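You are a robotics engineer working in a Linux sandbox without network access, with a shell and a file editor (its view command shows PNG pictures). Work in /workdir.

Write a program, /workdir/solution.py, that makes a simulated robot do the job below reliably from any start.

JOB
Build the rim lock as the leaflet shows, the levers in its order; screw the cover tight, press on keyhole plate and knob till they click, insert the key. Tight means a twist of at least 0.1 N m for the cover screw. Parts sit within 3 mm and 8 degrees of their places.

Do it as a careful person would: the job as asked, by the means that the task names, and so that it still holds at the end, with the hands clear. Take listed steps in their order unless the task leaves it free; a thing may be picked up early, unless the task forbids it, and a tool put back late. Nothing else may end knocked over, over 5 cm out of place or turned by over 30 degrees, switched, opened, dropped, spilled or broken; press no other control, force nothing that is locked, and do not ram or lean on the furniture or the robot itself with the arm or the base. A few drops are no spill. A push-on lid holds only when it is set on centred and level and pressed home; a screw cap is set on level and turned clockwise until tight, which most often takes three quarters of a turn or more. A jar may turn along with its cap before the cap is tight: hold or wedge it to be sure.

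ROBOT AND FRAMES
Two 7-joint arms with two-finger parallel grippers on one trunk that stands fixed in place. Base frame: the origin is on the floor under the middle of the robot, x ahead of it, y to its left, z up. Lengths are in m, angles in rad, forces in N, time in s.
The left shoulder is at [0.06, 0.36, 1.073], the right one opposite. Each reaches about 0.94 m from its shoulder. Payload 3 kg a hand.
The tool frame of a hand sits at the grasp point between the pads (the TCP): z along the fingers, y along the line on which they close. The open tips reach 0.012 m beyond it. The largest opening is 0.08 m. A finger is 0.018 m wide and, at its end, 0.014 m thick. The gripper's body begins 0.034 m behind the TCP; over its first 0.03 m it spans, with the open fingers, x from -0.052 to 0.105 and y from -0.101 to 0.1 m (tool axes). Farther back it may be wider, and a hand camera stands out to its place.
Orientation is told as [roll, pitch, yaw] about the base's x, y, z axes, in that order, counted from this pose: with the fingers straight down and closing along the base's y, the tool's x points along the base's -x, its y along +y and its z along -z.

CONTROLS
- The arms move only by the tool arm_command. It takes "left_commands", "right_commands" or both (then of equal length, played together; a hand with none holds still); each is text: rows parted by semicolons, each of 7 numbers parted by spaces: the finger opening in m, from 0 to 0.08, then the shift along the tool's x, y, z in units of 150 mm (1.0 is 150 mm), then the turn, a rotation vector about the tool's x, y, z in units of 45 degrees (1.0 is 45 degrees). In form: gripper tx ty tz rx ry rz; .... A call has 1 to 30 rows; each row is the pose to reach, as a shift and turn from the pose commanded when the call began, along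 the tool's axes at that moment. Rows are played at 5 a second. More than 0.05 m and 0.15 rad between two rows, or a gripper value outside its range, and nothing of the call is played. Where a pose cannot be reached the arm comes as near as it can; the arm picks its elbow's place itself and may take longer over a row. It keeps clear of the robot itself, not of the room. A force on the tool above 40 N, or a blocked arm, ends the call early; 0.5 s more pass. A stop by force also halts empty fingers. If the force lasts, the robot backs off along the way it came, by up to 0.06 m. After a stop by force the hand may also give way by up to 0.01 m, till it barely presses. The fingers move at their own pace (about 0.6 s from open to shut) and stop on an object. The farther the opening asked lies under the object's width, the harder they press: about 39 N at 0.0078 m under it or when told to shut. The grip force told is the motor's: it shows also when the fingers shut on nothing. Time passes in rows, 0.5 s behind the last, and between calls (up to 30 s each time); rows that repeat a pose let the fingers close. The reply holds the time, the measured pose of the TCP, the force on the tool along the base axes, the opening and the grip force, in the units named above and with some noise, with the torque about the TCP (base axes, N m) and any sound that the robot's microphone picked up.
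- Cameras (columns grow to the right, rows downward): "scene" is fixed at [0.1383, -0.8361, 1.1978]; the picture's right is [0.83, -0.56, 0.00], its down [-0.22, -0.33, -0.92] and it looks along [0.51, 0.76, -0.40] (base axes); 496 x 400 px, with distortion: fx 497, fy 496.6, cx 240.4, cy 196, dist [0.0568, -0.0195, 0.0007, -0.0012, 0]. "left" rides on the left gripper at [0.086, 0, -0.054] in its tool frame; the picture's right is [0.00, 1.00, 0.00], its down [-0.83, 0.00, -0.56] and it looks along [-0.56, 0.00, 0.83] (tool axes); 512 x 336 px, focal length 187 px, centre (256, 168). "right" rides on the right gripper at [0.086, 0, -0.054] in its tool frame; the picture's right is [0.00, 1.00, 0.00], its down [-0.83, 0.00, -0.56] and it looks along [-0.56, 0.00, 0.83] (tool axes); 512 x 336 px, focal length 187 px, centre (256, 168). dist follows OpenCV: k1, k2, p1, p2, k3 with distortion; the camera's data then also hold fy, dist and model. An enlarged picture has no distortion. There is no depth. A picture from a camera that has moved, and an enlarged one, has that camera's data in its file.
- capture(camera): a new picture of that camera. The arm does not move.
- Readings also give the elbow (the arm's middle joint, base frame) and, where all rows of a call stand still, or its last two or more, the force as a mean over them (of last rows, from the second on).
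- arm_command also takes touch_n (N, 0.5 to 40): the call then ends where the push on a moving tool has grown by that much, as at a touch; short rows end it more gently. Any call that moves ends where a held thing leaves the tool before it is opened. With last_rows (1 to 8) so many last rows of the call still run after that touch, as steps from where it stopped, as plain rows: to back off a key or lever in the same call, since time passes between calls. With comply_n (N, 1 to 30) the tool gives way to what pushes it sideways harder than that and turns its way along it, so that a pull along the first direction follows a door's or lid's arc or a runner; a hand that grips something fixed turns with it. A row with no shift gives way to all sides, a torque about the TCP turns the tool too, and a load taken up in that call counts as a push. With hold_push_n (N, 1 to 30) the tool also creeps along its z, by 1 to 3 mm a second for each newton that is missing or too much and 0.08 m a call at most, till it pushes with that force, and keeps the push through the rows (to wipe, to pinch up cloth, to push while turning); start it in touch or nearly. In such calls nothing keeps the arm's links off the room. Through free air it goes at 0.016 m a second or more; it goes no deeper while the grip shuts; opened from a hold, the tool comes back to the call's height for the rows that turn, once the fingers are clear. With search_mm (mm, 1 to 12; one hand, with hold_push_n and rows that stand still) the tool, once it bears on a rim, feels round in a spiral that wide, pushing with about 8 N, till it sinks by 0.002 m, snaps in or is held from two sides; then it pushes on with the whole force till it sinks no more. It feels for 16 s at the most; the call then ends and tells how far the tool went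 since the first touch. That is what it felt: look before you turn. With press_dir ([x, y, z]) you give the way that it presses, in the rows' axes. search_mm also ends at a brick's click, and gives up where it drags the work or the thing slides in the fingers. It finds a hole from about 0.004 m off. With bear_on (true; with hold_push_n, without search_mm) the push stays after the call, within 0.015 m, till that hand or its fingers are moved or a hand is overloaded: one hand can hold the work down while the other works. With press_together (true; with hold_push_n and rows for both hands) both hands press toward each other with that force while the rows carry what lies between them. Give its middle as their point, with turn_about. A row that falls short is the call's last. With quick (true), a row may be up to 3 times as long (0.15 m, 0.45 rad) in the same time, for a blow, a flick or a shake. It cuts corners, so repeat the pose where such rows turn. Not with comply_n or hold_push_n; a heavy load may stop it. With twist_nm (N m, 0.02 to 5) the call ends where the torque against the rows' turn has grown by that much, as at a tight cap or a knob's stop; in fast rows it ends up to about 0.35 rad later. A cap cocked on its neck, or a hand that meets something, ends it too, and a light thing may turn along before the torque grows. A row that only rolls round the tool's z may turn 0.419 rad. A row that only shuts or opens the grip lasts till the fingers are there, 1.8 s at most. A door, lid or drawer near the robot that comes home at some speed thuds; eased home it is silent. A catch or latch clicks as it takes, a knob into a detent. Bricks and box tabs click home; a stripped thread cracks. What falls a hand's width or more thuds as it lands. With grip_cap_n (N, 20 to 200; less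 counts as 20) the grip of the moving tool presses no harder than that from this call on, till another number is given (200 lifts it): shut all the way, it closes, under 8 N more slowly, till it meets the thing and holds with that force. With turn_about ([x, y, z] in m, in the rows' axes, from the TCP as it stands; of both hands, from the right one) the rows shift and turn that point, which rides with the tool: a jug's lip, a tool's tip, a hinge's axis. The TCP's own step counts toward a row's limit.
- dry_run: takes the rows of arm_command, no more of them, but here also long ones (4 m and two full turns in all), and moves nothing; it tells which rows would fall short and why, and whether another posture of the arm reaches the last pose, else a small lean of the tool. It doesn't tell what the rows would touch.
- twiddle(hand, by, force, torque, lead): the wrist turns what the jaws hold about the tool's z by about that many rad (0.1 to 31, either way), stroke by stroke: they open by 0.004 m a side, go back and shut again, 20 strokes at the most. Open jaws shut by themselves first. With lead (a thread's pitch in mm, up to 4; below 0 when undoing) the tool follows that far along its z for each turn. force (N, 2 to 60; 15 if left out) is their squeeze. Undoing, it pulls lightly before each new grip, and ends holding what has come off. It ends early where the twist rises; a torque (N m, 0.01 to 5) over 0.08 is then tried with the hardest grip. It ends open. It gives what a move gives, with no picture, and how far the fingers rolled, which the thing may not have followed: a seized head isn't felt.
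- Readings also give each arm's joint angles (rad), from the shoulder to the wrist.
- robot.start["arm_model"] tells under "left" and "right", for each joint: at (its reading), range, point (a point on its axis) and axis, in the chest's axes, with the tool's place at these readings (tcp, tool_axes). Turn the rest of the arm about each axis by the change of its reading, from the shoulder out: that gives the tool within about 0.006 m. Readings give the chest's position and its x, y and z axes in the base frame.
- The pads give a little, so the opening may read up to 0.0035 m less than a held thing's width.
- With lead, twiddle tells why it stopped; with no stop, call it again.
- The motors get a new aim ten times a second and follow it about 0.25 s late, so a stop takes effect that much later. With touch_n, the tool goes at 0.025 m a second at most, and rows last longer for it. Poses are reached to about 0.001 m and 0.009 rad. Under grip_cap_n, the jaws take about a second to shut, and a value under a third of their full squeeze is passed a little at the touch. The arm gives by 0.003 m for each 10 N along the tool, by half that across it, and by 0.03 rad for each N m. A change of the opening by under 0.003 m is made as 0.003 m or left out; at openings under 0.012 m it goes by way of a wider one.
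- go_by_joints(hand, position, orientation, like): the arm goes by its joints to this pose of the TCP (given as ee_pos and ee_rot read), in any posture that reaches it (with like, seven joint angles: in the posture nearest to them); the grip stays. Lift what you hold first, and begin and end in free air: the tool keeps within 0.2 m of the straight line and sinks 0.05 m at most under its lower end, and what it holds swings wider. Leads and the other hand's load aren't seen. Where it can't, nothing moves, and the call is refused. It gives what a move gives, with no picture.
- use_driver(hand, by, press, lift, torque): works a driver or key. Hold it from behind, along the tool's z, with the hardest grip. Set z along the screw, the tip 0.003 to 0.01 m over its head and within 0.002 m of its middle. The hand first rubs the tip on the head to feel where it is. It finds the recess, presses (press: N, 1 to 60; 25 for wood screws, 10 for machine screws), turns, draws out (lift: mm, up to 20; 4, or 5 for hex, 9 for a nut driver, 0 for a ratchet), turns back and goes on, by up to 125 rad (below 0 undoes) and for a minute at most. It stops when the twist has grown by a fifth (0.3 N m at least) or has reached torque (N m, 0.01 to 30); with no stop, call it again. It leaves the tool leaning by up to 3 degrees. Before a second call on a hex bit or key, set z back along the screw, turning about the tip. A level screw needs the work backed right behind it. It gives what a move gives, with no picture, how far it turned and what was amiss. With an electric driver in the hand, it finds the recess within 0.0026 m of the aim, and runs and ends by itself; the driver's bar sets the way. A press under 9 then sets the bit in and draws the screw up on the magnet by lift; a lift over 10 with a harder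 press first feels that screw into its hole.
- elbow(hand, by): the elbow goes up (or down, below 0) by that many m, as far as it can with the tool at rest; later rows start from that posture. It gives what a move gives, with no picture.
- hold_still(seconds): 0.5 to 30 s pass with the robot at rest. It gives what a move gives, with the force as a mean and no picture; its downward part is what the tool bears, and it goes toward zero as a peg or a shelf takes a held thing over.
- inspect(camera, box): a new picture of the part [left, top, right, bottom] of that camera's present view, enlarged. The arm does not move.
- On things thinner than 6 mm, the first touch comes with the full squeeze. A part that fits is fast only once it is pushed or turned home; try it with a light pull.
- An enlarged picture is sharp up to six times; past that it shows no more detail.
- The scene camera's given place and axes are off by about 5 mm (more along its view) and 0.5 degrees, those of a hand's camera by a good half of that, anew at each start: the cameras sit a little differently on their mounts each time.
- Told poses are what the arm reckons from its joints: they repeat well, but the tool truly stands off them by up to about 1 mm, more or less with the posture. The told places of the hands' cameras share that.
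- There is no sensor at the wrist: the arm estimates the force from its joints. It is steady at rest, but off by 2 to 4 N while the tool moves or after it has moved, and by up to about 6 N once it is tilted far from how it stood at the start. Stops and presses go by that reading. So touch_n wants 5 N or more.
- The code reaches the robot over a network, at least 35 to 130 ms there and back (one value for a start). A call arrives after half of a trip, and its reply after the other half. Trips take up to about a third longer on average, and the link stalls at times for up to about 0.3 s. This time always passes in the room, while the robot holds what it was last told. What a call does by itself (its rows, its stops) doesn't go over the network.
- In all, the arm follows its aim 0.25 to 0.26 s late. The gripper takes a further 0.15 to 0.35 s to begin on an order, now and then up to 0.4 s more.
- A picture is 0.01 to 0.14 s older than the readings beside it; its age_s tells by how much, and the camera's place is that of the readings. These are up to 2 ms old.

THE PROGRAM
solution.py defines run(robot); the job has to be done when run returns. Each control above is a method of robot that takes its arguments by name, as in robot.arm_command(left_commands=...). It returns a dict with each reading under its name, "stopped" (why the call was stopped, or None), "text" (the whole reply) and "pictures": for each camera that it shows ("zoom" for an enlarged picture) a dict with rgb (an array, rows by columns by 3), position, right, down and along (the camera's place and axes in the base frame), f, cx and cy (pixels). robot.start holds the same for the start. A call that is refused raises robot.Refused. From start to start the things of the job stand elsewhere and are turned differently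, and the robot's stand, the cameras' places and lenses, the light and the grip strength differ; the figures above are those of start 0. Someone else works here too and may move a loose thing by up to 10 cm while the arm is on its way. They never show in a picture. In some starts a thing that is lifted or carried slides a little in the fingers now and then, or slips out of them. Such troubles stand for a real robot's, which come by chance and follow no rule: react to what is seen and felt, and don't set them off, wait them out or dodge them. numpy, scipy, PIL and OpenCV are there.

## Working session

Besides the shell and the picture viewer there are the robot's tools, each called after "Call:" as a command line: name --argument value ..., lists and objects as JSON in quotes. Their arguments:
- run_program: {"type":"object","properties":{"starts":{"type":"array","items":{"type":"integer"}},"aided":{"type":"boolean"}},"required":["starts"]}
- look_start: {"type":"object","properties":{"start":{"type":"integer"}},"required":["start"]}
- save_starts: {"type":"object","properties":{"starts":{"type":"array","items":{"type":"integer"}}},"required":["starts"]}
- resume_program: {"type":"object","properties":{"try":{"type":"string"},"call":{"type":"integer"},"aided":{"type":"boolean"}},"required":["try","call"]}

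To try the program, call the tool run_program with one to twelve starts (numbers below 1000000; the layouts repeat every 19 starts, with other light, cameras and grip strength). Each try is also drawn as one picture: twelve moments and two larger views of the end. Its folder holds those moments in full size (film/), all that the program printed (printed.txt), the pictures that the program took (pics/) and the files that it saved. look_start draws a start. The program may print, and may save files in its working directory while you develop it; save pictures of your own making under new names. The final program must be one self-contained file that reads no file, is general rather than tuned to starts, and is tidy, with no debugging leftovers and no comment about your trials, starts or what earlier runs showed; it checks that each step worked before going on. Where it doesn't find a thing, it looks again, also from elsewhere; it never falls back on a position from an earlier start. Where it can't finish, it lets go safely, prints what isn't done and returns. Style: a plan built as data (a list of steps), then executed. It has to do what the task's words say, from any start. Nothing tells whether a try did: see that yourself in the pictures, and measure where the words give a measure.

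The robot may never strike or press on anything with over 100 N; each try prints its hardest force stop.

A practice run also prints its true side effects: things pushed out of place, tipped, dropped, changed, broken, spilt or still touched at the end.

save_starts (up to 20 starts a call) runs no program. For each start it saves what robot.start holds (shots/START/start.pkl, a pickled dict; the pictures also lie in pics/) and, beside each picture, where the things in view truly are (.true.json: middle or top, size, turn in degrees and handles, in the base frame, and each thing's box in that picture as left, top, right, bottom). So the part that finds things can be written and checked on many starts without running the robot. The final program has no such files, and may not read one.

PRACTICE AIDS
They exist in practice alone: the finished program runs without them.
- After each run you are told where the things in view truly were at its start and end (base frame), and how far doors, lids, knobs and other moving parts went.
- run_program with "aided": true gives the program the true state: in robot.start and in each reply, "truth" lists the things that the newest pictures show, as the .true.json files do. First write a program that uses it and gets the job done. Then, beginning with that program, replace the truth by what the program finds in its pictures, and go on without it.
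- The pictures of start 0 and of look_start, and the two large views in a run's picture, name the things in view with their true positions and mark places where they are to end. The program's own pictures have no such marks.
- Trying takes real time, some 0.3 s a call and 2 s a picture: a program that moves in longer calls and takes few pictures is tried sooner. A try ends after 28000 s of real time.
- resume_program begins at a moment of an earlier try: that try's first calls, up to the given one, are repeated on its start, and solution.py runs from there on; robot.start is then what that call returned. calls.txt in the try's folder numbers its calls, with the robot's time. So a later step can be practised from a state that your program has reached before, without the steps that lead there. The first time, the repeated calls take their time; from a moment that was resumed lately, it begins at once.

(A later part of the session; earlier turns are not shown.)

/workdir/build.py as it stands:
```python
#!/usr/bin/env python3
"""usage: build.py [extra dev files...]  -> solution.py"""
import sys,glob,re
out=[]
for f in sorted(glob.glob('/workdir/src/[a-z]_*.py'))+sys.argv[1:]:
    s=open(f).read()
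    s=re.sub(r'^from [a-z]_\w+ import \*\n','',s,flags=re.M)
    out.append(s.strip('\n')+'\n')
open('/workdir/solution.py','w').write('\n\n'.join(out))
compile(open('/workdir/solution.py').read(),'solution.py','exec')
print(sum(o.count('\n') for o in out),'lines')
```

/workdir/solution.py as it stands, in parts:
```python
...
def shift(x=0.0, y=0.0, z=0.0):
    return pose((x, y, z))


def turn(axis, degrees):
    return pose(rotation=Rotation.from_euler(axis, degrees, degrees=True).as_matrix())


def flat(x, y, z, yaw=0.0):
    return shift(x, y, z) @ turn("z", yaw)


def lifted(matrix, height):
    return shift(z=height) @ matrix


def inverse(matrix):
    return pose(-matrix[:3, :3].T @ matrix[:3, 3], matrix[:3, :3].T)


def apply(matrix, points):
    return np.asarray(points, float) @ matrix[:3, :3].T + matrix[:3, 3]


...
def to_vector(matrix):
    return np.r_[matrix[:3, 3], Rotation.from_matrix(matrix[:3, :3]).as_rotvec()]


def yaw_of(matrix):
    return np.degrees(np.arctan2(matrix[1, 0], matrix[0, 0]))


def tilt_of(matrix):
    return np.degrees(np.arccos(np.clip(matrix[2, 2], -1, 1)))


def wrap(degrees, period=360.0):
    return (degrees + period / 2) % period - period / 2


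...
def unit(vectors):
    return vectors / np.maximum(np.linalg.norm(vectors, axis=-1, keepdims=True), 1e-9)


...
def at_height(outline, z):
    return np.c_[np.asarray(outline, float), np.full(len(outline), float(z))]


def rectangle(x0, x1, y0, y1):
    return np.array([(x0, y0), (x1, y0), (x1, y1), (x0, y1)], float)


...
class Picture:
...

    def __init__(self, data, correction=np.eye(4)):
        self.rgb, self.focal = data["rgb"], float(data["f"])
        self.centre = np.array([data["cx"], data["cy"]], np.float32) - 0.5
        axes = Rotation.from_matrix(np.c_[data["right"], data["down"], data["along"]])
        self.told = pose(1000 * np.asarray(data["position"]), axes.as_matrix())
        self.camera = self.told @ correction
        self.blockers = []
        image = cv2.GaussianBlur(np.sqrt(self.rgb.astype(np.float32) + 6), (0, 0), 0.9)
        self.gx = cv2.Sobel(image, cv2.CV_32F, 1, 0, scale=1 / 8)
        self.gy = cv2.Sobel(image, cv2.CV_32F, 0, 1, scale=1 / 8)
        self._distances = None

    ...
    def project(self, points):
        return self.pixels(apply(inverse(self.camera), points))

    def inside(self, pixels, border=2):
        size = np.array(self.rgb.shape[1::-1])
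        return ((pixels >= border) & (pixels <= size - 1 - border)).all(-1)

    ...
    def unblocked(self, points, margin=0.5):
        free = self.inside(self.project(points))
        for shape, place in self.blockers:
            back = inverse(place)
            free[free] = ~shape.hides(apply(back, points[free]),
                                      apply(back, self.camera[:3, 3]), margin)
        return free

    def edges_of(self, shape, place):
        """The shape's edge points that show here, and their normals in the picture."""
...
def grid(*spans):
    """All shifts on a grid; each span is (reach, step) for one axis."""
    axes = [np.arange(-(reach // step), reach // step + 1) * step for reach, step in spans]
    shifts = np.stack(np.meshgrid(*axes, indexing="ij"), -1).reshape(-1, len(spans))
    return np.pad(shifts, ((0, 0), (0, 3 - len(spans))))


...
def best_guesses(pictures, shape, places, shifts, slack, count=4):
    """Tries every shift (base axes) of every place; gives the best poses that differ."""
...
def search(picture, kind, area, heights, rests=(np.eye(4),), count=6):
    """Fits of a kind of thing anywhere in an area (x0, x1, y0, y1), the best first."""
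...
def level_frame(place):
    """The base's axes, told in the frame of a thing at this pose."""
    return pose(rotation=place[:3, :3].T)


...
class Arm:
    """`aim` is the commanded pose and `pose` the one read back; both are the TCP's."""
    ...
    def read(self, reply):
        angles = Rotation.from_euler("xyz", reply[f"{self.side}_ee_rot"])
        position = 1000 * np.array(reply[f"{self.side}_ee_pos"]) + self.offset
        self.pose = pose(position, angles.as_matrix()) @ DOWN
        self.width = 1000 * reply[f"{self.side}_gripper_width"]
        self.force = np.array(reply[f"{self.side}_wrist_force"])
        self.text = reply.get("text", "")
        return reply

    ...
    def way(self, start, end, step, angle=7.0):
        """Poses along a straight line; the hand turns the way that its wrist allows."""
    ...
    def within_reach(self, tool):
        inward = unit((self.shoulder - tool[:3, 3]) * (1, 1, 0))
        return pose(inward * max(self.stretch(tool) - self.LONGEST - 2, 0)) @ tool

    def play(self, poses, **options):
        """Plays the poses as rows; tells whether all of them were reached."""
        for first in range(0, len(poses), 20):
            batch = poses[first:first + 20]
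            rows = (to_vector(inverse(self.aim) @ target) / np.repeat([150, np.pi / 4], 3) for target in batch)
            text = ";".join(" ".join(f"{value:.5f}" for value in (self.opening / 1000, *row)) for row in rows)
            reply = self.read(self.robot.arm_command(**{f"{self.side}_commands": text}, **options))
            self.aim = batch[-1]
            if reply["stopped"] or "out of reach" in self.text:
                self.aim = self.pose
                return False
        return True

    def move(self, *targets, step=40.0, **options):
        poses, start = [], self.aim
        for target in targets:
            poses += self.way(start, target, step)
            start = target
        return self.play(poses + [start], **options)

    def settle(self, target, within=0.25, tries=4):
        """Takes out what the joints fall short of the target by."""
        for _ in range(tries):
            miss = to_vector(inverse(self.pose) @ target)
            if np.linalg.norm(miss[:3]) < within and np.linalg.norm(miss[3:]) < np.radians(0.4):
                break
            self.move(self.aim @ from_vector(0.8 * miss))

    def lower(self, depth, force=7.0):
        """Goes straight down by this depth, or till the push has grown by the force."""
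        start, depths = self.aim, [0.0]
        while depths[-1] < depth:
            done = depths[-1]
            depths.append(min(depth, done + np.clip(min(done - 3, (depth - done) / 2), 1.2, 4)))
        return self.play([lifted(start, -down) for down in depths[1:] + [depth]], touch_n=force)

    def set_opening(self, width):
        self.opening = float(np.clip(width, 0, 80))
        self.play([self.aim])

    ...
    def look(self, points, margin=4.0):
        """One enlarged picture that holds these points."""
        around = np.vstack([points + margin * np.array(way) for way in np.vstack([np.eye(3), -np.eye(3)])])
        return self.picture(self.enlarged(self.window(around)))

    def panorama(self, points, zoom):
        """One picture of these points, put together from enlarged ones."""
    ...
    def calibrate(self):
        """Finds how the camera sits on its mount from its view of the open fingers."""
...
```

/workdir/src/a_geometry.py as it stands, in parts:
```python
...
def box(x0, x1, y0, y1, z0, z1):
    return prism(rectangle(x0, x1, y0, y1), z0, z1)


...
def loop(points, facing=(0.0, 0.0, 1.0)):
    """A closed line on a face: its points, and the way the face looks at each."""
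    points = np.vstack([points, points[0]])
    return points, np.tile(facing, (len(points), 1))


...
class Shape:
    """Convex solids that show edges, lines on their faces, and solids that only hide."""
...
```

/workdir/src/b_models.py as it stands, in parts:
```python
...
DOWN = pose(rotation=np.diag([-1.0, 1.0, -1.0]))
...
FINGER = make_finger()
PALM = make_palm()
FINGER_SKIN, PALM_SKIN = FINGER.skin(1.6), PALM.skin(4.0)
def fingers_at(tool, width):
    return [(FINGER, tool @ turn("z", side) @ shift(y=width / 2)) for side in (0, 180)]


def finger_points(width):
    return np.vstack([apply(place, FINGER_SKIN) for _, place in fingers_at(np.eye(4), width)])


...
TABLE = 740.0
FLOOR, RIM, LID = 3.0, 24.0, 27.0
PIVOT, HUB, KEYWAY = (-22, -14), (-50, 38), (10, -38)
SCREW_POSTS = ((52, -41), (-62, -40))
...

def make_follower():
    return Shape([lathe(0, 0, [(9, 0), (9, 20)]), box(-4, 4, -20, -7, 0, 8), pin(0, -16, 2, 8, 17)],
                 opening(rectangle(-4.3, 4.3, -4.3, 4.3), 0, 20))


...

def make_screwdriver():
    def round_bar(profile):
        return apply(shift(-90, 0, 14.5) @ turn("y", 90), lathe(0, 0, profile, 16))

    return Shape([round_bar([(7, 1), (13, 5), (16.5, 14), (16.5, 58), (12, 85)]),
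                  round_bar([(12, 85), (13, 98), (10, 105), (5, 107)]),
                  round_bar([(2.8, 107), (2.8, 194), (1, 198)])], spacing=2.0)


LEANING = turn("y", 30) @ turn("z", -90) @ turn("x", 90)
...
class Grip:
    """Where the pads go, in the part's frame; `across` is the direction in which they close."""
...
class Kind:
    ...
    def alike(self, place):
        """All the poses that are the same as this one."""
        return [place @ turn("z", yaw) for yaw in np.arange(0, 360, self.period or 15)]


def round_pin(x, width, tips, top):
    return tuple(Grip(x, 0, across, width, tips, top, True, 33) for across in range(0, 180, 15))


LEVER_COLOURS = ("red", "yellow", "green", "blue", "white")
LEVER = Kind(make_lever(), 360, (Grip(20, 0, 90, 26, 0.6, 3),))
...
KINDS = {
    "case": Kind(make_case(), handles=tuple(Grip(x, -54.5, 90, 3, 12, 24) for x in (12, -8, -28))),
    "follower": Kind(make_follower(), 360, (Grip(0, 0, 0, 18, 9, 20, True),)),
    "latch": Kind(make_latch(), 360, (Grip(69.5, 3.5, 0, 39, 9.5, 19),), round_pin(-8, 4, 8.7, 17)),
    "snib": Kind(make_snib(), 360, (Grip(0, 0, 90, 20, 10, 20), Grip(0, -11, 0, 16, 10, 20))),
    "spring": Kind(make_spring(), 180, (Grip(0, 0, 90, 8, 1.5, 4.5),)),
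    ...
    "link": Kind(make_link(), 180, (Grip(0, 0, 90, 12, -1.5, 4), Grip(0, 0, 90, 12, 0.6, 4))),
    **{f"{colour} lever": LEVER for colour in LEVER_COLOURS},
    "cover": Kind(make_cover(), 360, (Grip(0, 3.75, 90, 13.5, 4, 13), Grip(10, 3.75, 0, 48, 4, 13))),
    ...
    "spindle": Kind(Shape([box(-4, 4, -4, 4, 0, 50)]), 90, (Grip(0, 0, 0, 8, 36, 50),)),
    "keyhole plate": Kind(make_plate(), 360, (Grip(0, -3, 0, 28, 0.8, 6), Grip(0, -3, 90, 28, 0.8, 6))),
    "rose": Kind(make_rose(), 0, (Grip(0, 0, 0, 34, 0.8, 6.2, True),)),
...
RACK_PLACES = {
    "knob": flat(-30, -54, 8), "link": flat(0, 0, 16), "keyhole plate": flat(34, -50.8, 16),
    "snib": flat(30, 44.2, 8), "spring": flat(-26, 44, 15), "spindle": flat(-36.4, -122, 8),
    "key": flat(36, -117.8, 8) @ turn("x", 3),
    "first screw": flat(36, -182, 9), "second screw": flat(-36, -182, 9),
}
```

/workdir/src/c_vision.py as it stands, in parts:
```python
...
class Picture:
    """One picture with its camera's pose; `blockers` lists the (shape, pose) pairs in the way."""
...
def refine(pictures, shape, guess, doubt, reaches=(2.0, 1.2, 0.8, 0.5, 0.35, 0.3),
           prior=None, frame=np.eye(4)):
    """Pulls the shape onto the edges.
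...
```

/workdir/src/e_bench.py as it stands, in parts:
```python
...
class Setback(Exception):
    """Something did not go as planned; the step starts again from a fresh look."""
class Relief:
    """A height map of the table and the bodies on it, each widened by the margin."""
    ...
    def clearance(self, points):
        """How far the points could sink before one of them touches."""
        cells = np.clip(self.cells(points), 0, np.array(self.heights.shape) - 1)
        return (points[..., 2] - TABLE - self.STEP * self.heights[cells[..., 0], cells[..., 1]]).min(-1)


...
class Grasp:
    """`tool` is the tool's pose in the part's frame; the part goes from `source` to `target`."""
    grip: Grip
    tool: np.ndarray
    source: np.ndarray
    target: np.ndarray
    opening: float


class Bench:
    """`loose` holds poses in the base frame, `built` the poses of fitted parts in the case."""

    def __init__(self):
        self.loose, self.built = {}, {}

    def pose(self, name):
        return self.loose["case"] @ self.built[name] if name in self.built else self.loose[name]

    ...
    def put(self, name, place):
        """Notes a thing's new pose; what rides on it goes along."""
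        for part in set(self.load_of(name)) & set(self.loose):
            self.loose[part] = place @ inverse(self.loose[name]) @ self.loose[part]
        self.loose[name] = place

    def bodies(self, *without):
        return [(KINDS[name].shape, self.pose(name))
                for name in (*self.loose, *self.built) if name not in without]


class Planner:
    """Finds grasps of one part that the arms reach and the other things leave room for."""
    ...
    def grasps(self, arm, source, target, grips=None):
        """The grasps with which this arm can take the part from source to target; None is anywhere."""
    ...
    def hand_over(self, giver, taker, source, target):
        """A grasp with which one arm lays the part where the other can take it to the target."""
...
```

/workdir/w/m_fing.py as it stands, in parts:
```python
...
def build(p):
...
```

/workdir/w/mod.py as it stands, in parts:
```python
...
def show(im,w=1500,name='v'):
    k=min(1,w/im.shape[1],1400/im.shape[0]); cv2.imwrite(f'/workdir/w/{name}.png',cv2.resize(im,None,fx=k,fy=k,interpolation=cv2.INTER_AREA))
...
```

```bash
cd /workdir && python3 - <<'E'
p='src/b_models.py'; s=open(p).read()
s=s.replace("(Grip(69.5, 3.5, 0, 39, 9.5, 19),), round_pin(-8, 4, 8.7, 17)),","(Grip(69.5, 3.5, 0, 39, 9.5, 19),),\n                  (Grip(69.5, 0, 0, 39, 5, 19, most=33), *round_pin(-8, 4, 8.7, 17))),")
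s=s.replace("(Grip(0, -3, 0, 28, 0.8, 6), Grip(0, -3, 90, 28, 0.8, 6))","(Grip(0, 0, 0, 28, 1.2, 6), Grip(0, -3, 90, 28, 1.2, 6))")
open(p,'w').write(s)
p='src/e_bench.py'; s=open(p).read()
s=s.replace('''    opening: float

''','''    opening: float

    def lean(self):
        return tilt_of(self.tool @ DOWN)

''',1)
s=s.replace("self.loose, self.built = {}, {}\n","self.loose, self.built = {}, {}\n")
open(p,'w').write(s)
E
cat > src/f_lookout.py <<'E'
from e_bench import *

# ----------------------------------------------------------------------------
# Looking for things and measuring them
# ----------------------------------------------------------------------------

PAINTS = {"red": (1.0, 0.0, 0.0), "yellow": (1.0, 0.85, 0.0), "green": (0.0, 1.0, 0.2), "blue": (0.0, 0.25, 1.0)}
LEVERS = [f"{colour} lever" for colour in LEVER_COLOURS]


def colour_at(picture, points):
    pixels = picture.project(points)
    pixels = np.rint(pixels[picture.inside(pixels)]).astype(int)
    return np.median(picture.rgb[pixels[:, 1], pixels[:, 0]], axis=0) if len(pixels) else np.zeros(3)


def name_paints(samples):
    """Which lever each of five colour samples shows, and whether that is clear."""
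    samples = np.asarray(samples, float) + 1
    best = None
    for order in permutations(LEVER_COLOURS):
        tints = np.log(samples / samples[order.index("white")])
        tints -= tints.mean(1, keepdims=True)
        matches = [unit(tint) @ unit(PAINTS[colour] - np.mean(PAINTS[colour]))
                   for tint, colour in zip(tints, order) if colour != "white"]
        if best is None or sum(matches) > sum(best[0]):
            best = matches, order
    return [f"{colour} lever" for colour in best[1]], min(best[0]) > 0.7


class Lookout:
    """Keeps the bench's poses true to what the hands' cameras see."""

    SIDES = {
        "left": ((570, 970, 0, 470), {"tray": 0, "bolt": 0, "latch": 0, "follower": 0, "rose": 8}),
        "right": ((570, 970, -580, 30), {"case": 3, "mat": 0, "rack": 0, "cover": 0, "screwdriver": 0}),
    }
    FOUND, SEEN = 0.42, 0.45

    def __init__(self, bench, arms):
        self.bench, self.arms = bench, arms

    def screen(self, pictures, arm, *without):
        """Tells the pictures what stands in their way."""
        hands = [body for other in self.arms for body in fingers_at(other.pose, other.width)]
        hands += [(PALM, other.pose) for other in self.arms if other is not arm]
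        for picture in pictures:
            picture.blockers = hands + self.bench.bodies("mat", "leaflet", *without)
        return pictures

    def overview(self, arm, area, zoom=3):
        region = at_height(rectangle(area[0] - 20, area[1] + 20, area[2] - 30, area[3] + 30), TABLE)
        return arm.panorama(region, zoom)

    def survey(self, arm):
        """Notes what is still unknown on this arm's side; tells whether nothing is missing now."""
        area, heights = self.SIDES[arm.side]
        picture = self.overview(arm, area)
        for name, height in heights.items():
            if name not in self.bench.loose:
                fit = search(picture, KINDS[name], area, [TABLE + height])[0]
                if fit.score > self.FOUND:
                    self.bench.loose[name] = fit.pose
        wanted = list(heights)
        if "rack" in heights and "rack" in self.bench.loose:
            for name, place in RACK_PLACES.items():
                self.bench.loose.setdefault(name, self.bench.pose("rack") @ place)
        if "tray" in heights:
            wanted += LEVERS
            if LEVERS[0] not in self.bench.loose:
                self.find_levers(picture, area)
        return all(name in self.bench.loose for name in wanted)

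    def find_levers(self, picture, area):
        places = []
        for fit in search(picture, LEVER, area, [TABLE + 16], count=14):
            middle = apply(fit.pose, LEVER.shape.middle)
            if fit.score > self.FOUND and all(
                    np.linalg.norm(middle - apply(other, LEVER.shape.middle)) > 25 for other in places):
                places.append(fit.pose)
        if len(places) >= len(LEVERS):
            paint = grid((6, 1), (7, 1)) + (16, 0, 3)
            names, clear = name_paints([colour_at(picture, apply(place, paint)) for place in places[:5]])
            if clear:
                self.bench.loose.update(zip(names, places))

    def find_leaflet(self, arm):
        shape, sheet = KINDS["leaflet"].shape, flat(950, -80, TABLE + 6.6)
        picture = arm.panorama(apply(sheet, shape.corners * (1, 1.7, 1.1)), 3)
        guesses = best_guesses([picture], shape, [sheet @ turn("z", yaw) for yaw in range(-16, 17, 2)],
                               grid((80, 5), (200, 5)), 4)
        fit = best_fit([picture], shape, guesses, [10, 10, 1, 0.3, 0.3, 5], reaches=(8, 5, 3, 2, 1.2))
        if fit.share > 0.6:
            self.bench.loose["leaflet"] = fit.pose
        return fit.share > 0.6

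    def read_leaflet(self, arm):
        """The levers in the leaflet's order, from the icons of its five lever panels; None if unclear."""
        sheet, samples = self.bench.pose("leaflet") @ LEANING, []
        for column, top in ((4, 266), (5, 266), (0, 177.5), (1, 177.5), (2, 177.5)):
            paint = apply(sheet, grid((0.9, 0.3), (0.9, 0.3)) + (-143 + 68.3 * column, top - 8.6, 0))
            picture = arm.look(paint)
            if not picture.unblocked(paint, 3).all():
                return None
            samples.append(colour_at(picture, paint))
        names, clear = name_paints(samples)
        return names if clear else None

    def follow(self, pictures, name, guess, reach, swing, doubt):
        """Fits a thing that lies near its guessed pose, within `reach` mm and `swing` degrees."""
        kind = KINDS[name]
        slack = float(np.clip(reach / 8, 0.5, 1.5))
        step = np.degrees(2 * slack / kind.shape.radius)
        middle = pose(apply(guess, kind.shape.middle))
        places = [middle @ turn("z", yaw) @ inverse(middle) @ guess
                  for yaw in grid((swing if kind.period else 0, step))[:, 0]]
        guesses = best_guesses(pictures, kind.shape, places, grid((reach, slack), (reach, slack)), slack, 2)
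        frame = pose(kind.shape.middle) @ level_frame(guess)
        return best_fit(pictures, kind.shape, guesses, doubt, frame=frame)

    def check(self, arm, name):
        """Measures a loose thing anew from close by; tells whether it is still about there."""
        guess = self.bench.pose(name)
        pictures = self.screen([arm.look(apply(guess, KINDS[name].shape.corners), 8)], arm, name)
        fit = self.follow(pictures, name, guess, 6, 6, [3, 3, 0.6, 0.4, 0.4, 4])
        if fit.share > self.SEEN:
            self.bench.put(name, fit.pose)
        return fit.share > self.SEEN

    def view_lock(self, arms, points, *without):
        """Pictures of the lock and of these points; the first arm's tell where the lock is."""
        anchor = "cover" if "cover" in self.bench.built else "case"
        pictures = []
        for arm in arms:
            guess = self.bench.pose(anchor)
            pair = [arm.look(apply(guess, KINDS[anchor].shape.corners)), arm.look(points, 6)]
            self.screen(pair, arm, anchor, *without)
            fit = self.follow(pair, anchor, guess, 5, 3, [3, 3, 1.5, 0.5, 0.5, 3])
            if fit.share < self.SEEN:
                if arm is arms[0]:
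                    raise Setback("the lock is not where it was")
                continue
            if arm is arms[0]:
                self.bench.put("case", fit.pose @ inverse(guess) @ self.bench.pose("case"))
            for picture in pair:
                picture.camera = self.bench.pose(anchor) @ inverse(fit.pose) @ picture.camera
            pictures.append((arm, pair[1]))
        return pictures

    def screened(self, views, *without):
        return [self.screen([picture], arm, *without)[0] for arm, picture in views]

    def in_hand(self, views, name, tool, grasp):
        """Fits a held part, which may have slid or swung between the pads."""
        shape, pictures = KINDS[name].shape, self.screened(views, name)
        expected = tool @ inverse(grasp.tool)
        step = np.degrees(1.6 / shape.radius)
        places = [tool @ turn("y", swing) @ inverse(grasp.tool) for swing in grid((3 * step, step))[:, 0]]
        slides = grid((6, 0.75), (0, 1), (6, 0.75)) @ tool[:3, :3].T
        guesses = [expected, *best_guesses(pictures, shape, places, slides, 0.75, 2)]
        doubt = [1.5, 0.4, 1.5, 0.5, 2, 4 if grasp.grip.round else 0.7]
        return best_fit(pictures, shape, guesses, doubt, frame=grasp.tool)

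    def in_lock(self, views, name):
        """Measures a fitted part anew; tells whether it shows about where it was."""
        fit = self.follow(self.screened(views, name), name, self.bench.pose(name), 2, 3,
                          [1.5, 1.5, 0.3, 0.7, 0.7, 3])
        if fit.share > self.SEEN:
            self.bench.built[name] = inverse(self.bench.pose("case")) @ fit.pose
        return fit.share > self.SEEN
E
cat > src/g_locksmith.py <<'E'
from f_lookout import *

# ----------------------------------------------------------------------------
# The skills
# ----------------------------------------------------------------------------


@dataclass
class Seat:
    """Where a part belongs in the case.

    It has to be lined up from `entry` mm above; `mates` are points of fitted parts, as
    (name, point), that it follows; `push` is the force that takes it home.
    """
    pose: np.ndarray
    entry: float
    mates: tuple = ()
    push: float = 7.0


class Locksmith:
    """The left hand brings the parts from its side and watches; the right one builds."""

    COMFORT = 780.0
    MOST_SLIDE = 44.0

    def __init__(self, robot):
        self.robot, self.bench = robot, Bench()
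        self.left, self.right = Arm(robot, "left"), Arm(robot, "right")
        self.lookout = Lookout(self.bench, (self.left, self.right))
        self.seats, self.lever_order = {}, None
        self.holder = self.held = self.grasp = None

    # -- getting about

    def carry(self, arm, *targets, **options):
        """Moves an arm; a part that it holds goes along."""
        done = arm.move(*targets, **options)
        self.note_hold()
        return done

    def note_hold(self):
        if self.held:
            self.bench.put(self.held, self.holder.pose @ inverse(self.grasp.tool))

    def travel(self, arm, goal):
        """Goes to the goal over all that is in the way, and no higher than needed."""
        points = np.vstack([finger_points(arm.width)[::6], PALM_SKIN[::3]])
        without = []
        if arm is self.holder:
            points = np.vstack([points, apply(inverse(self.grasp.tool), KINDS[self.held].shape.points[::3])])
            without = [self.held]
        relief = Relief(self.bench.bodies(*without), 8.0)
        start, height = arm.aim, max(arm.aim[2, 3], goal[2, 3])
        ends = [lifted(end, height - end[2, 3]) for end in (start, goal)]
        path = [ends[0], *arm.way(*ends, 6.0, 3.0)]
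        rise = max(0.0, 9 - min(relief.clearance(apply(tool, points)) for tool in path))
        first, last = (arm.within_reach(lifted(end, rise)) for end in ends)
        if not self.carry(arm, first, first, last, last, goal):
            raise Setback(f"the {arm.side} arm was stopped on its way")

    def park(self, arm):
        goal = flat(620, 330 * arm.sign, 930) @ DOWN
        if np.abs(arm.aim - goal).max() > 1:
            self.travel(arm, goal)

    def watch(self, point):
        """Puts the left camera where it sees this point from the side, under the right hand."""
        self.travel(self.left, flat(*point[:2], 850, -50) @ shift(x=-240) @ turn("y", -20) @ DOWN)
        self.left.set_opening(80)

    # -- taking stock

    def take_stock(self):
        for arm in (self.left, self.right):
            arm.move(lifted(arm.aim, max(0, 1040 - arm.aim[2, 3])), flat(680, 235 * arm.sign, 1040) @ DOWN)
        for arm in (self.left, self.right):
            viewpoints = [flat(x, y * arm.sign, z, yaw * arm.sign) @ DOWN for x, y, z, yaw in
                          ((680, 235, 1040, 0), (700, 300, 1000, -35), (720, 200, 1060, 25), (620, 260, 960, 0))]
            if not any(arm.move(viewpoint) and arm.calibrate() for viewpoint in viewpoints):
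                raise Setback(f"the {arm.side} camera does not show its fingers clearly")
            if not any(arm.move(viewpoint) and self.lookout.survey(arm) for viewpoint in viewpoints):
                raise Setback(f"not all parts were found on the {arm.side}")

    def read_leaflet(self):
        arm = self.right
        self.left.move(flat(620, 330, 1000) @ DOWN)
        for x, y, z, pitch in ((740, -110, 1060, 40), (720, -40, 1090, 30), (740, -200, 1020, 50)):
            arm.move(flat(x, y, z) @ turn("y", -pitch) @ DOWN)
            if self.lookout.find_leaflet(arm):
                self.lever_order = self.lookout.read_leaflet(arm)
                if self.lever_order:
                    return
        raise Setback("the leaflet could not be read")

    # -- taking and leaving things

    def approach(self, arm, name, choose):
        """Comes over a thing and looks at it; gives the grasp chosen for where it lies now."""
        grasp = choose()
        for _ in range(3):
            if grasp is None:
                raise Setback(f"no way to take the {name}")
            over = lifted(grasp.source @ grasp.tool, 30)
            self.travel(arm, over)
            arm.set_opening(max(grasp.opening, 30))
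            if not self.lookout.check(arm, name):
                raise Setback(f"the {name} is not where it was")
            grasp = choose()
            if grasp and np.abs(to_vector(inverse(over) @ grasp.source @ grasp.tool)[3:]).max() < 0.2:
                return grasp
        raise Setback(f"the {name} does not lie still")

    def take(self, arm, name, choose):
        grasp = self.approach(arm, name, choose)
        tool = grasp.source @ grasp.tool
        arm.opening = grasp.opening
        arm.move(lifted(tool, 30), lifted(tool, 14))
        arm.settle(lifted(tool, 14))
        arm.lower(14)
        if arm.pose[2, 3] > tool[2, 3] + 2:
            arm.move(lifted(tool, 30))
            raise Setback(f"the fingers met something on their way to the {name}")
        arm.settle(tool, 0.35, 2)
        arm.set_opening(0)
        if abs(arm.width - grasp.grip.width) > 3.5:
            arm.set_opening(grasp.opening)
            arm.move(lifted(tool, 30))
            raise Setback(f"the fingers did not shut on the {name}")
        self.holder, self.held, self.grasp = arm, name, grasp

    def let_go(self, gap, rise=30):
        arm = self.holder
        self.note_hold()
        self.holder = self.held = None
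        arm.set_opening(arm.width + gap)
        arm.move(lifted(arm.aim, rise), step=8)

    def lay_down(self):
        arm, tool = self.holder, self.grasp.target @ self.grasp.tool
        self.travel(arm, lifted(tool, 8))
        arm.lower(8.5)
        self.let_go(8)

    def slide(self, arm, name, distance):
        """Draws a thing toward the arm along the table."""
        self.take(arm, name, lambda: Planner(self.bench, name).slide(arm, distance))
        self.carry(arm, self.grasp.target @ inverse(self.grasp.source) @ arm.aim, step=4)
        self.let_go(6)

    def draw_near(self, name, far_point):
        """Slides the rack or the case till its farthest place is in easy reach of the right hand."""
        distance = np.linalg.norm((apply(self.bench.pose(name), far_point) - self.right.shoulder)[:2])
        if distance > self.COMFORT + 8:
            self.park(self.left)
            self.slide(self.right, name, min(distance - self.COMFORT, self.MOST_SLIDE))

    def fetch(self, name):
        """Gets a part into the right hand, by way of the left one where that is plainer."""
        def target():
            return self.target_of(name)

        def direct():
            return next(Planner(self.bench, name).grasps(self.right, self.bench.pose(name), target()), None)

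        def by_left():
            return Planner(self.bench, name).hand_over(self.left, self.right, self.bench.pose(name), target())

        plainest = next(Planner(self.bench, name).grasps(self.right, None, target()), None)
        if plainest is None:
            raise Setback(f"no way to put the {name} in its place")
        grasp = direct()
        if grasp is None or grasp.lean() > plainest.lean() + 4 and by_left():
            self.park(self.right)
            if by_left() is None:
                self.slide(self.left, name, 70)
            self.take(self.left, name, by_left)
            self.lay_down()
        self.park(self.left)
        self.take(self.right, name, direct)

    # -- building

    def target_of(self, name):
        """A part's seat in the base frame, moved as far as its mates sit off their own seats."""
        seat, change = self.seats[name], np.eye(4)
        if seat.mates:
            planned = np.array([apply(self.seats[mate].pose, point) for mate, point in seat.mates])
            actual = np.array([apply(self.bench.built[mate], point) for mate, point in seat.mates])
            a, b = ((points - points.mean(0)) @ (1, 1j, 0) for points in (planned, actual))
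            change = (shift(*actual.mean(0)[:2]) @ turn("z", np.degrees(np.angle(np.vdot(a, b))))
                      @ shift(*-planned.mean(0)[:2]))
        return self.bench.pose("case") @ change @ seat.pose

    def aim_for(self, name):
        """The tool's pose with the held part in its seat."""
        planned = self.grasp.target
        target = self.target_of(name)
        if not KINDS[name].period:
            target = target @ turn("z", yaw_of(inverse(target) @ planned))
        return min(KINDS[name].alike(target), key=lambda alike: abs(wrap(yaw_of(alike) - yaw_of(planned)))) @ self.grasp.tool

    def line_up(self, name):
        """Brings the held part over its seat, by what both cameras see of it and of the lock."""
        arm, seat, shape = self.right, self.seats[name], KINDS[name].shape
        self.travel(arm, lifted(self.aim_for(name), seat.entry + 4))
        self.watch(self.target_of(name)[:3, 3])
        for _ in range(3):
            mates = {mate for mate, _ in seat.mates}
            views = self.lookout.view_lock((arm, self.left), apply(self.bench.pose(name), shape.corners))
            self.note_hold()
            fit = self.lookout.in_hand(views, name, arm.pose, self.grasp)
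            if fit.share < self.lookout.SEEN:
                raise Setback(f"the {name} is not in the hand as it was")
            self.grasp.tool = inverse(fit.pose) @ arm.pose
            self.note_hold()
            for mate in mates:
                self.lookout.in_lock(views, mate)
            goal = lifted(self.aim_for(name), seat.entry + 4)
            miss = np.linalg.norm(apply(goal @ inverse(arm.pose), apply(fit.pose, shape.corners))
                                  - apply(fit.pose, shape.corners), axis=1).max()
            arm.move(goal @ inverse(arm.pose) @ arm.aim)
            arm.settle(goal)
            if miss < 3:
                return

    def insert(self, name):
        arm, seat = self.right, self.seats[name]
        for _ in range(3):
            self.line_up(name)
            home = self.aim_for(name)
            arm.lower(seat.entry + 4.5, seat.push)
            if arm.pose[2, 3] < home[2, 3] + 1.2:
                return
            self.carry(arm, lifted(home, seat.entry + 4), step=8)
        raise Setback(f"the {name} does not go into its place")

    def fit(self, name):
        if self.held != name:
            self.fetch(name)
        self.insert(name)
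        self.let_go(Planner.RELEASE)
        del self.bench.loose[name]
        seat = inverse(self.bench.pose("case")) @ self.target_of(name)
        self.bench.built[name] = seat
        views = self.lookout.view_lock([self.right], apply(self.bench.pose(name), KINDS[name].shape.corners))
        if not self.lookout.in_lock(views, name):
            raise Setback(f"the {name} does not show in its place")
E
cat > src/h_plan.py <<'E'
from g_locksmith import *

# ----------------------------------------------------------------------------
# The plan
# ----------------------------------------------------------------------------


def seats(lever_order):
    """The parts in the leaflet's order, each with its place in the case."""
    square = ((-4, 0, 0), (4, 0, 0))
    return {
        "follower": Seat(flat(*HUB, FLOOR), 13),
        "latch": Seat(flat(0.2, 22, FLOOR), 22),
        "snib": Seat(flat(26, 54, FLOOR), 22),
        "spring": Seat(flat(-28, 22, FLOOR), 10),
        "bolt": Seat(flat(0.2, -14, FLOOR), 28),
        "link": Seat(flat(-28.9, 22, 11), 10, (("follower", (0, -16, 17)), ("latch", (-8, 0, 17)))),
        **{lever: Seat(flat(*PIVOT, 6 + 3 * level), 25 - 3 * level) for level, lever in enumerate(lever_order)},
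        "cover": Seat(flat(0, 0, RIM), 7),
        "first screw": Seat(flat(*SCREW_POSTS[0], 16), 12),
        "second screw": Seat(flat(*SCREW_POSTS[1], 16), 12),
        "spindle": Seat(flat(*HUB, FLOOR), 25, tuple(("follower", point) for point in square)),
        "keyhole plate": Seat(flat(*KEYWAY, LID), 4.5, (("cover", (1, -38, 0)), ("cover", (19, -38, 0))), 30),
        "rose": Seat(flat(*HUB, LID), 27, (("spindle", (0, 0, 50)),)),
        "key": Seat(flat(*KEYWAY, FLOOR), 31, (("keyhole plate", (0, 0, 6)),)),
        "knob": Seat(flat(*HUB, 36), 18, (("spindle", (0, 0, 50)),), 30),
    }
E
cat > w/x_dev.py <<'E'
import pickle,time,base64,zlib
np.set_printoptions(suppress=True,linewidth=200,precision=2)
LOG=open('log.txt','w')
def log(*a): print(*a,file=LOG,flush=True)
class Counting:
    def __init__(s,r,n): s.r,s.n,s.start,s.truth=r,n,r.start,{}; s.Refused=r.Refused
    def __getattr__(s,k):
        f=getattr(s.r,k)
        def g(**kw):
            o=f(**kw); s.n+=1
            for t in (o.get('truth') or []): s.truth[t['name']]=t
            if k not in('inspect','capture'):
                h='left' if 'left_commands' in kw or kw.get('hand')=='left' else 'right'
                extra=[l for l in o['text'].split('\n') if not re.match(r'(t|left_|right_|chest)[\w ]*:',l)]
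                log('  #%d %s %s rows=%d %s p=%s w=%.1f F=%s %s %s'%(s.n,k[:7],h[0],kw.get(h+'_commands','').count(';')+1,{a:b for a,b in kw.items() if 'commands' not in a} or '',np.array(o[h+'_ee_pos'])*1e3,o[h+'_gripper_width']*1e3,np.array(o[h+'_wrist_force']).round(1),o['stopped'] or '',' | '.join(extra)[:300]))
            return o
        return g
import re
NF=[0]; _bf=best_fit
def best_fit(pictures,shape,guesses,doubt,**o):
    f=_bf(pictures,shape,guesses,doubt,**o); name=next((n for n,k in KINDS.items() if k.shape is shape),'x').split()[-1]; NF[0]+=1
    d=to_vector(inverse(guesses[0])@f.pose)
    log('  fit%d %s %s p=%s yaw %.1f tilt %.1f share %.2f n %d d0=%s %s'%(NF[0],sys._getframe(2).f_code.co_name,name,f.pose[:3,3],yaw_of(f.pose),tilt_of(f.pose),f.share,f.count,d[:3],np.degrees(d[3:])))
    ims=[]
    for p in pictures:
        im=np.ascontiguousarray((255*(p.rgb[:,:,::-1]/255.)**0.75).astype(np.uint8))
        for q in p.project(apply(f.pose,p.edges_of(shape,f.pose)[0])): cv2.circle(im,tuple((q*8).round().astype(int)),5,(0,0,255),-1,cv2.LINE_AA,3)
        ims.append(cv2.resize(im,(int(336*im.shape[1]/im.shape[0]),336),interpolation=cv2.INTER_AREA))
    cv2.imwrite('fit%03d.jpg'%NF[0],np.hstack(ims))
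    if KEEP: pickle.dump(dict(name=name,pics=[dict(rgb=cv2.imencode('.png',p.rgb)[1],f=p.focal,c=p.centre,camera=p.camera,blockers=[(next((n for n,k in KINDS.items() if k.shape is s),'PALM' if s is PALM else 'FINGER'),T) for s,T in p.blockers]) for p in pictures],guesses=guesses,doubt=doubt,o=o,pose=f.pose),open('fit%03d.pkl'%NF[0],'wb'))
    return f
import sys
def snapshot(w,i):
    w.right.read(w.robot.hold_still(seconds=0.5))
    st=dict(i=i,n=w.robot.n,loose=w.bench.loose,built=w.bench.built,order=w.lever_order,arms=[{k:getattr(a,k) for k in('aim','opening','correction','offset')} for a in(w.left,w.right)])
    pickle.dump(st,open('state%02d.pkl'%i,'wb'))
def restore(w,st):
    w.bench.loose.update(st['loose']); w.bench.built.update(st['built']); w.lever_order=st['order']
    for a,d in zip((w.left,w.right),st['arms']): a.__dict__.update(d); a.read(w.robot.start)
def run(robot):
    st=pickle.loads(zlib.decompress(base64.b64decode(STATE))) if STATE else None
    w=Locksmith(Counting(robot,st['n'] if st else 0))
    if st: restore(w,st)
    i=st['i'] if st else 0; t0=time.time()
    while i<STOP:
        if w.lever_order: w.seats=seats(w.lever_order)
        steps=[('take_stock',),('read_leaflet',),('draw_near','rack',(-26,44,0)),('draw_near','case',(26,54,0))]+[('fit',n) for n in w.seats]
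        if i>=len(steps): break
        log('STEP',i,steps[i][:2])
        try: getattr(w,steps[i][0])(*steps[i][1:])
        except Setback as e: print('step',i,steps[i][:2],'SETBACK',e); break
        if steps[i][0]=='fit':
            d=to_vector(inverse(w.seats[steps[i][1]].pose)@w.bench.built[steps[i][1]]); print(i,steps[i][1],d[:3],np.degrees(d[3:]),round(time.time()-t0))
        i+=1; snapshot(w,i)
    print('stopped before',i,round(time.time()-t0),'s')
E
cat > dev.py <<'E'
#!/usr/bin/env python3
"""usage: dev.py STOP [try step] [extra.py]: builds a dev solution.py; prints the call to resume at"""
import sys,pickle,zlib,base64,subprocess,glob
a=sys.argv[1:]; extra=[x for x in a if x.endswith('.py')]; a=[x for x in a if x not in extra]; st=''
if len(a)>1:
    raw=open(glob.glob(f'/workdir/runs/{a[1]}*')[0]+'/state%02d.pkl'%int(a[2]),'rb').read(); st=base64.b64encode(zlib.compress(raw)).decode(); print('resume',glob.glob(f'/workdir/runs/{a[1]}*')[0].split('/')[-1],'call',pickle.loads(raw)['n'])
open('/workdir/w/x_cfg.py','w').write(f'STOP={a[0]}\nKEEP=True\nSTATE="{st}"\n')
subprocess.run(['python3','/workdir/build.py','/workdir/w/x_cfg.py','/workdir/w/x_dev.py',*extra])
E
cat > w/fits.py <<'E'
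from dev import *
r=glob.glob(f'/workdir/runs/{sys.argv[1]}*')[0]; ims=[cv2.imread(f'{r}/fit{int(n):03d}.jpg') for n in sys.argv[2:]]; rows=[[]]
for im in ims:
    if sum(i.shape[1] for i in rows[-1])+im.shape[1]>1560: rows.append([])
    rows[-1].append(im)
show(pad([pad(x,1) for x in rows if x],0),1560)
E
python3 dev.py 5
```

```text
1591 lines
```

Call:
run_program --starts '[0]'

```text
start 0: the program ran to its end; ended at 33 s after 63 calls; force stops 0; side effects: none; picture: runs/012_start0/film.png
truly, at the start (base frame, m): rim lock case middle [0.783, -0.074, 0.758], turned -69.0 degrees; dead bolt middle [0.858, 0.135, 0.75], turned -96.0 degrees; red lever middle [0.678, 0.149, 0.757], turned -101.0 degrees; yellow lever middle [0.755, 0.239, 0.757], turned -101.0 degrees; green lever middle [0.621, 0.16, 0.757], turned -101.0 degrees; blue lever middle [0.698, 0.251, 0.757], turned -101.0 degrees; white lever middle [0.735, 0.137, 0.757], turned -101.0 degrees; bevelled latch middle [0.845, 0.304, 0.749], turned -95.0 degrees; brass follower middle [0.657, 0.389, 0.75], turned -71.0 degrees; latch spring middle [0.83, -0.258, 0.759], turned -92.0 degrees; copper link middle [0.785, -0.282, 0.758], turned -92.0 degrees; snib slide middle [0.828, -0.314, 0.758], turned -92.0 degrees; black lock cover middle [0.698, -0.454, 0.746], turned -82.0 degrees; square spindle middle [0.664, -0.242, 0.773], turned -92.0 degrees; brass rose middle [0.646, 0.261, 0.752], turned -101.0 degrees; long door key middle [0.664, -0.315, 0.786], turned -92.0 degrees
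truly, at the end (base frame, m): rim lock case middle [0.783, -0.074, 0.758], turned -69.0 degrees; dead bolt middle [0.858, 0.135, 0.75], turned -96.0 degrees; red lever middle [0.678, 0.149, 0.757], turned -101.0 degrees; yellow lever middle [0.755, 0.239, 0.757], turned -101.0 degrees; green lever middle [0.621, 0.16, 0.757], turned -101.0 degrees; blue lever middle [0.698, 0.251, 0.757], turned -101.0 degrees; white lever middle [0.735, 0.137, 0.757], turned -101.0 degrees; bevelled latch middle [0.845, 0.304, 0.749], turned -95.0 degrees; brass follower middle [0.657, 0.389, 0.75], turned -71.0 degrees; latch spring middle [0.83, -0.258, 0.759], turned -92.0 degrees; copper link middle [0.785, -0.282, 0.758], turned -92.0 degrees; snib slide middle [0.828, -0.314, 0.758], turned -92.0 degrees; black lock cover middle [0.698, -0.454, 0.746], turned -82.0 degrees; square spindle middle [0.664, -0.242, 0.773], turned -92.0 degrees; brass rose middle [0.646, 0.261, 0.752], turned -101.0 degrees; long door key middle [0.664, -0.315, 0.786], turned -92.0 degrees
step 1 ('read_leaflet',) SETBACK the leaflet could not be read
stopped before 1 59 s
```

```bash
cd /workdir && cut -c1-220 runs/012_start0/log.txt | tail -12; python3 w/fits.py 012 3 4 5; wc -l src/*
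```

```text
  #14 arm_com r rows=2  p=[ 680.1 -234.8 1039.6] w=80.1 F=[ 0.3 -1.7  0.4]  right joints allow a turn about the tool's z of: [1.92, -4.014]
  fit2 <genexpr> x p=[ 3.29 -0.36 -1.69] yaw 0.2 tilt 0.3 share 0.92 n 407 d0=[-0.71 -0.36  0.31] [-0.27  0.01  0.19]
  #17 arm_com r rows=2  p=[ 680.1 -235.9 1040.3] w=80.1 F=[ 0.6 -1.1 -1.2]  right joints allow a turn about the tool's z of: [1.92, -4.014]
  #25 hold_st r rows=1 {'seconds': 0.5} p=[ 680.2 -235.7 1040.2] w=80.1 F=[ 0.6 -1.4 -1.4]  
STEP 1 ('read_leaflet',)
  #26 arm_com l rows=4  p=[ 620.   330.9 1000.4] w=80.1 F=[-0.4 -0.2 -0.2]  left joints allow a turn about the tool's z of: [3.665, -1.92]
  #27 arm_com r rows=7  p=[ 739.7 -109.9 1060.3] w=80.1 F=[-0.4  0.5  1.5]  right joints allow a turn about the tool's z of: [2.269, -4.712]
  fit3 read_leaflet leaflet p=[ 944.97 -144.22  747.05] yaw 2.1 tilt 0.0 share 0.81 n 106 d0=[ 0.29 -9.21  0.45] [ 0.04 -0.01  4.07]
  #40 arm_com r rows=3  p=[ 719.6  -39.7 1089.8] w=80.1 F=[-0.2  0.3  1.3]  right joints allow a turn about the tool's z of: [1.396, -4.538]
  fit4 read_leaflet leaflet p=[ 933.99 -139.93  746.41] yaw 1.9 tilt 0.1 share 0.93 n 108 d0=[-1.    0.11 -0.19] [-0.05 -0.02 -0.06]
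  #51 arm_com r rows=6  p=[ 740.5 -200.7 1019.8] w=80.1 F=[-1.3  1.   2.5]  right joints allow a turn about the tool's z of: [2.967, -5.236]
  fit5 read_leaflet leaflet p=[ 923.52 -142.67  748.32] yaw 1.7 tilt 0.3 share 1.00 n 116 d0=[-16.56  -2.09   1.72] [ 0.09 -0.32 -0.25]
  238 src/a_geometry.py
  279 src/b_models.py
  235 src/c_vision.py
  179 src/d_arm.py
  172 src/e_bench.py
  170 src/f_lookout.py
  248 src/g_locksmith.py
   27 src/h_plan.py
 1548 total
```

View /workdir/w/v.png

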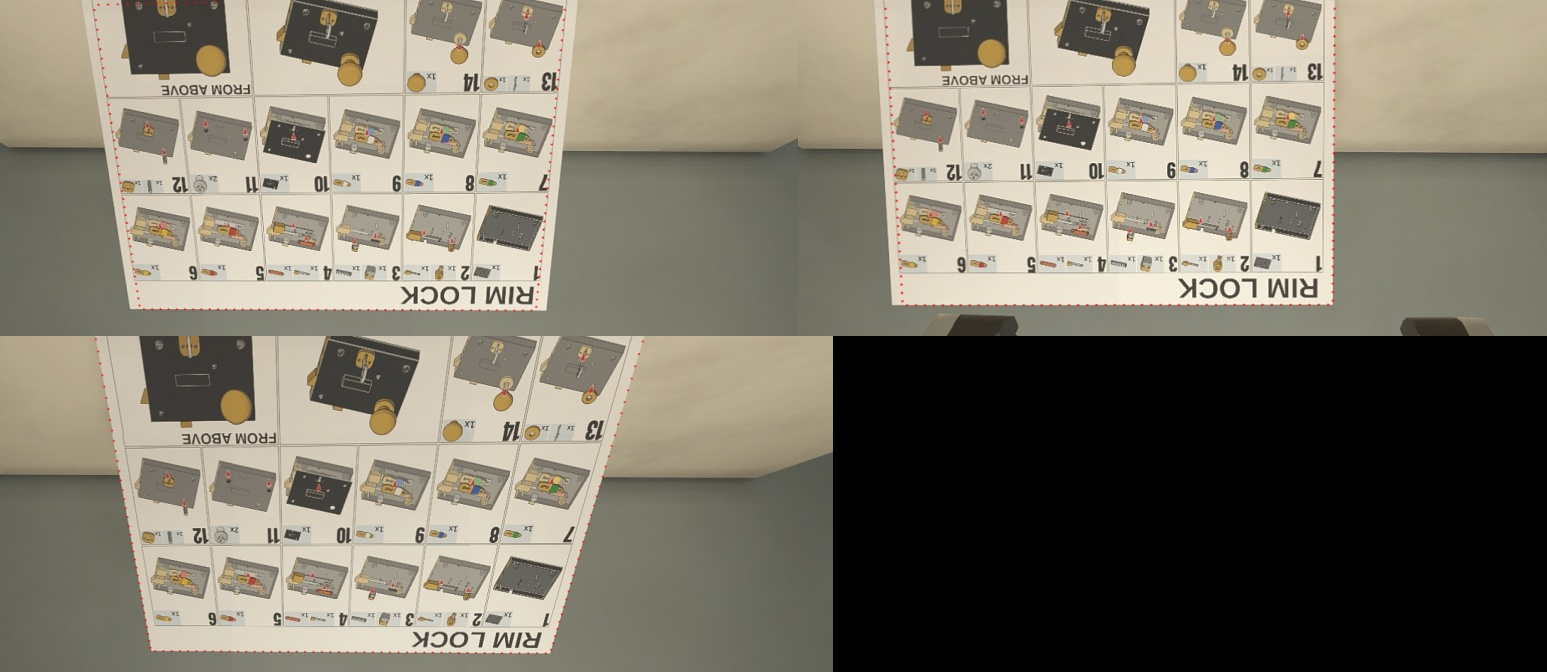

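```bash
cd /workdir/w && cat >> dev.py <<'E'
def loadfit(r,n):
    d=pickle.load(open(glob.glob(f'/workdir/runs/{r}*')[0]+'/fit%03d.pkl'%n,'rb')); P=[]
    for q in d['pics']:
        T=q['camera']; p=Picture(dict(rgb=cv2.imdecode(q['rgb'],1),f=q['f'],cx=q['c'][0]+.5,cy=q['c'][1]+.5,position=T[:3,3]/1000,right=T[:3,0],down=T[:3,1],along=T[:3,2]))
        p.blockers=[({'PALM':PALM,'FINGER':FINGER}.get(n) or KINDS[n].shape,T) for n,T in q['blockers']]; P.append(p)
    return P,d
E
cat > t_leaf.py <<'E'
from dev import *
P=[loadfit('012',n)[0][0] for n in (3,4,5)]+[load(pickle.load(open('../runs/010_start0/survey.pkl','rb'))['leaf'])]
best=[]
for W in (420,428,436,444):
    sh=Shape(lines=[loop(apply(LEANING,at_height(rectangle(-W/2,W/2,0,297*W/420),0)),LEANING[:3,2])],blanks=[apply(LEANING,box(-5,5,0,9,-4,-1))],spacing=3)
    for x in (915,923,930):
        f=refine(P,sh,flat(x,-142,746,2),[10,10,10,1,3,5],reaches=(10,8,5,3,2,1.2,1)); best.append((f.share,W,f.pose))
for s,W,T in sorted(best,key=lambda r:-r[0])[:4]: print(round(s,2),W,T[:3,3],Rotation.from_matrix(T[:3,:3]).as_euler('xyz',degrees=True))
s,W,T=max(best,key=lambda r:r[0]); S=T@LEANING
xs,ys=np.meshgrid(np.arange(-225,225,1/3),np.arange(315,-10,-1/3)); q=P[3].project(apply(S,np.c_[xs.ravel(),ys.ravel(),0*xs.ravel()])).reshape(*xs.shape,2).astype(np.float32)
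im=cv2.remap(bgr(P[3]),q[...,0],q[...,1],cv2.INTER_LINEAR); show(im); g=im.mean(2)
from scipy.signal import find_peaks
pr=np.median(g[(ys[:,0]>100)&(ys[:,0]<170)],0); print(xs[0][find_peaks(-pr,prominence=25)[0]])
pr=np.median(g[:,abs(xs[0])<200],1); print(ys[:,0][find_peaks(-pr,prominence=20)[0]])
E
python3 t_leaf.py
```

```text
0.83 420 [ 923.48 -141.87  748.42] [-0.16 -0.05  1.62]
0.82 420 [ 923.54 -141.87  748.38] [-0.16 -0.07  1.62]
0.63 420 [ 930.46 -140.38  747.31] [ 0.42 -0.1   2.68]
0.59 428 [ 927.7  -144.51  742.84] [ 0.37 -0.09  2.61]
[-201.33 -185.   -160.   -135.   -117.33 -104.67  -92.67  -67.33  -50.    -25.33    0.      1.33   13.67   51.     67.     68.33   79.67  108.33  116.67  118.33  134.
  160.67  185.    200.67]
[265.67 200.   179.33 177.67 112.33  90.    40.33  36.33   3.67  -5.  ]
```

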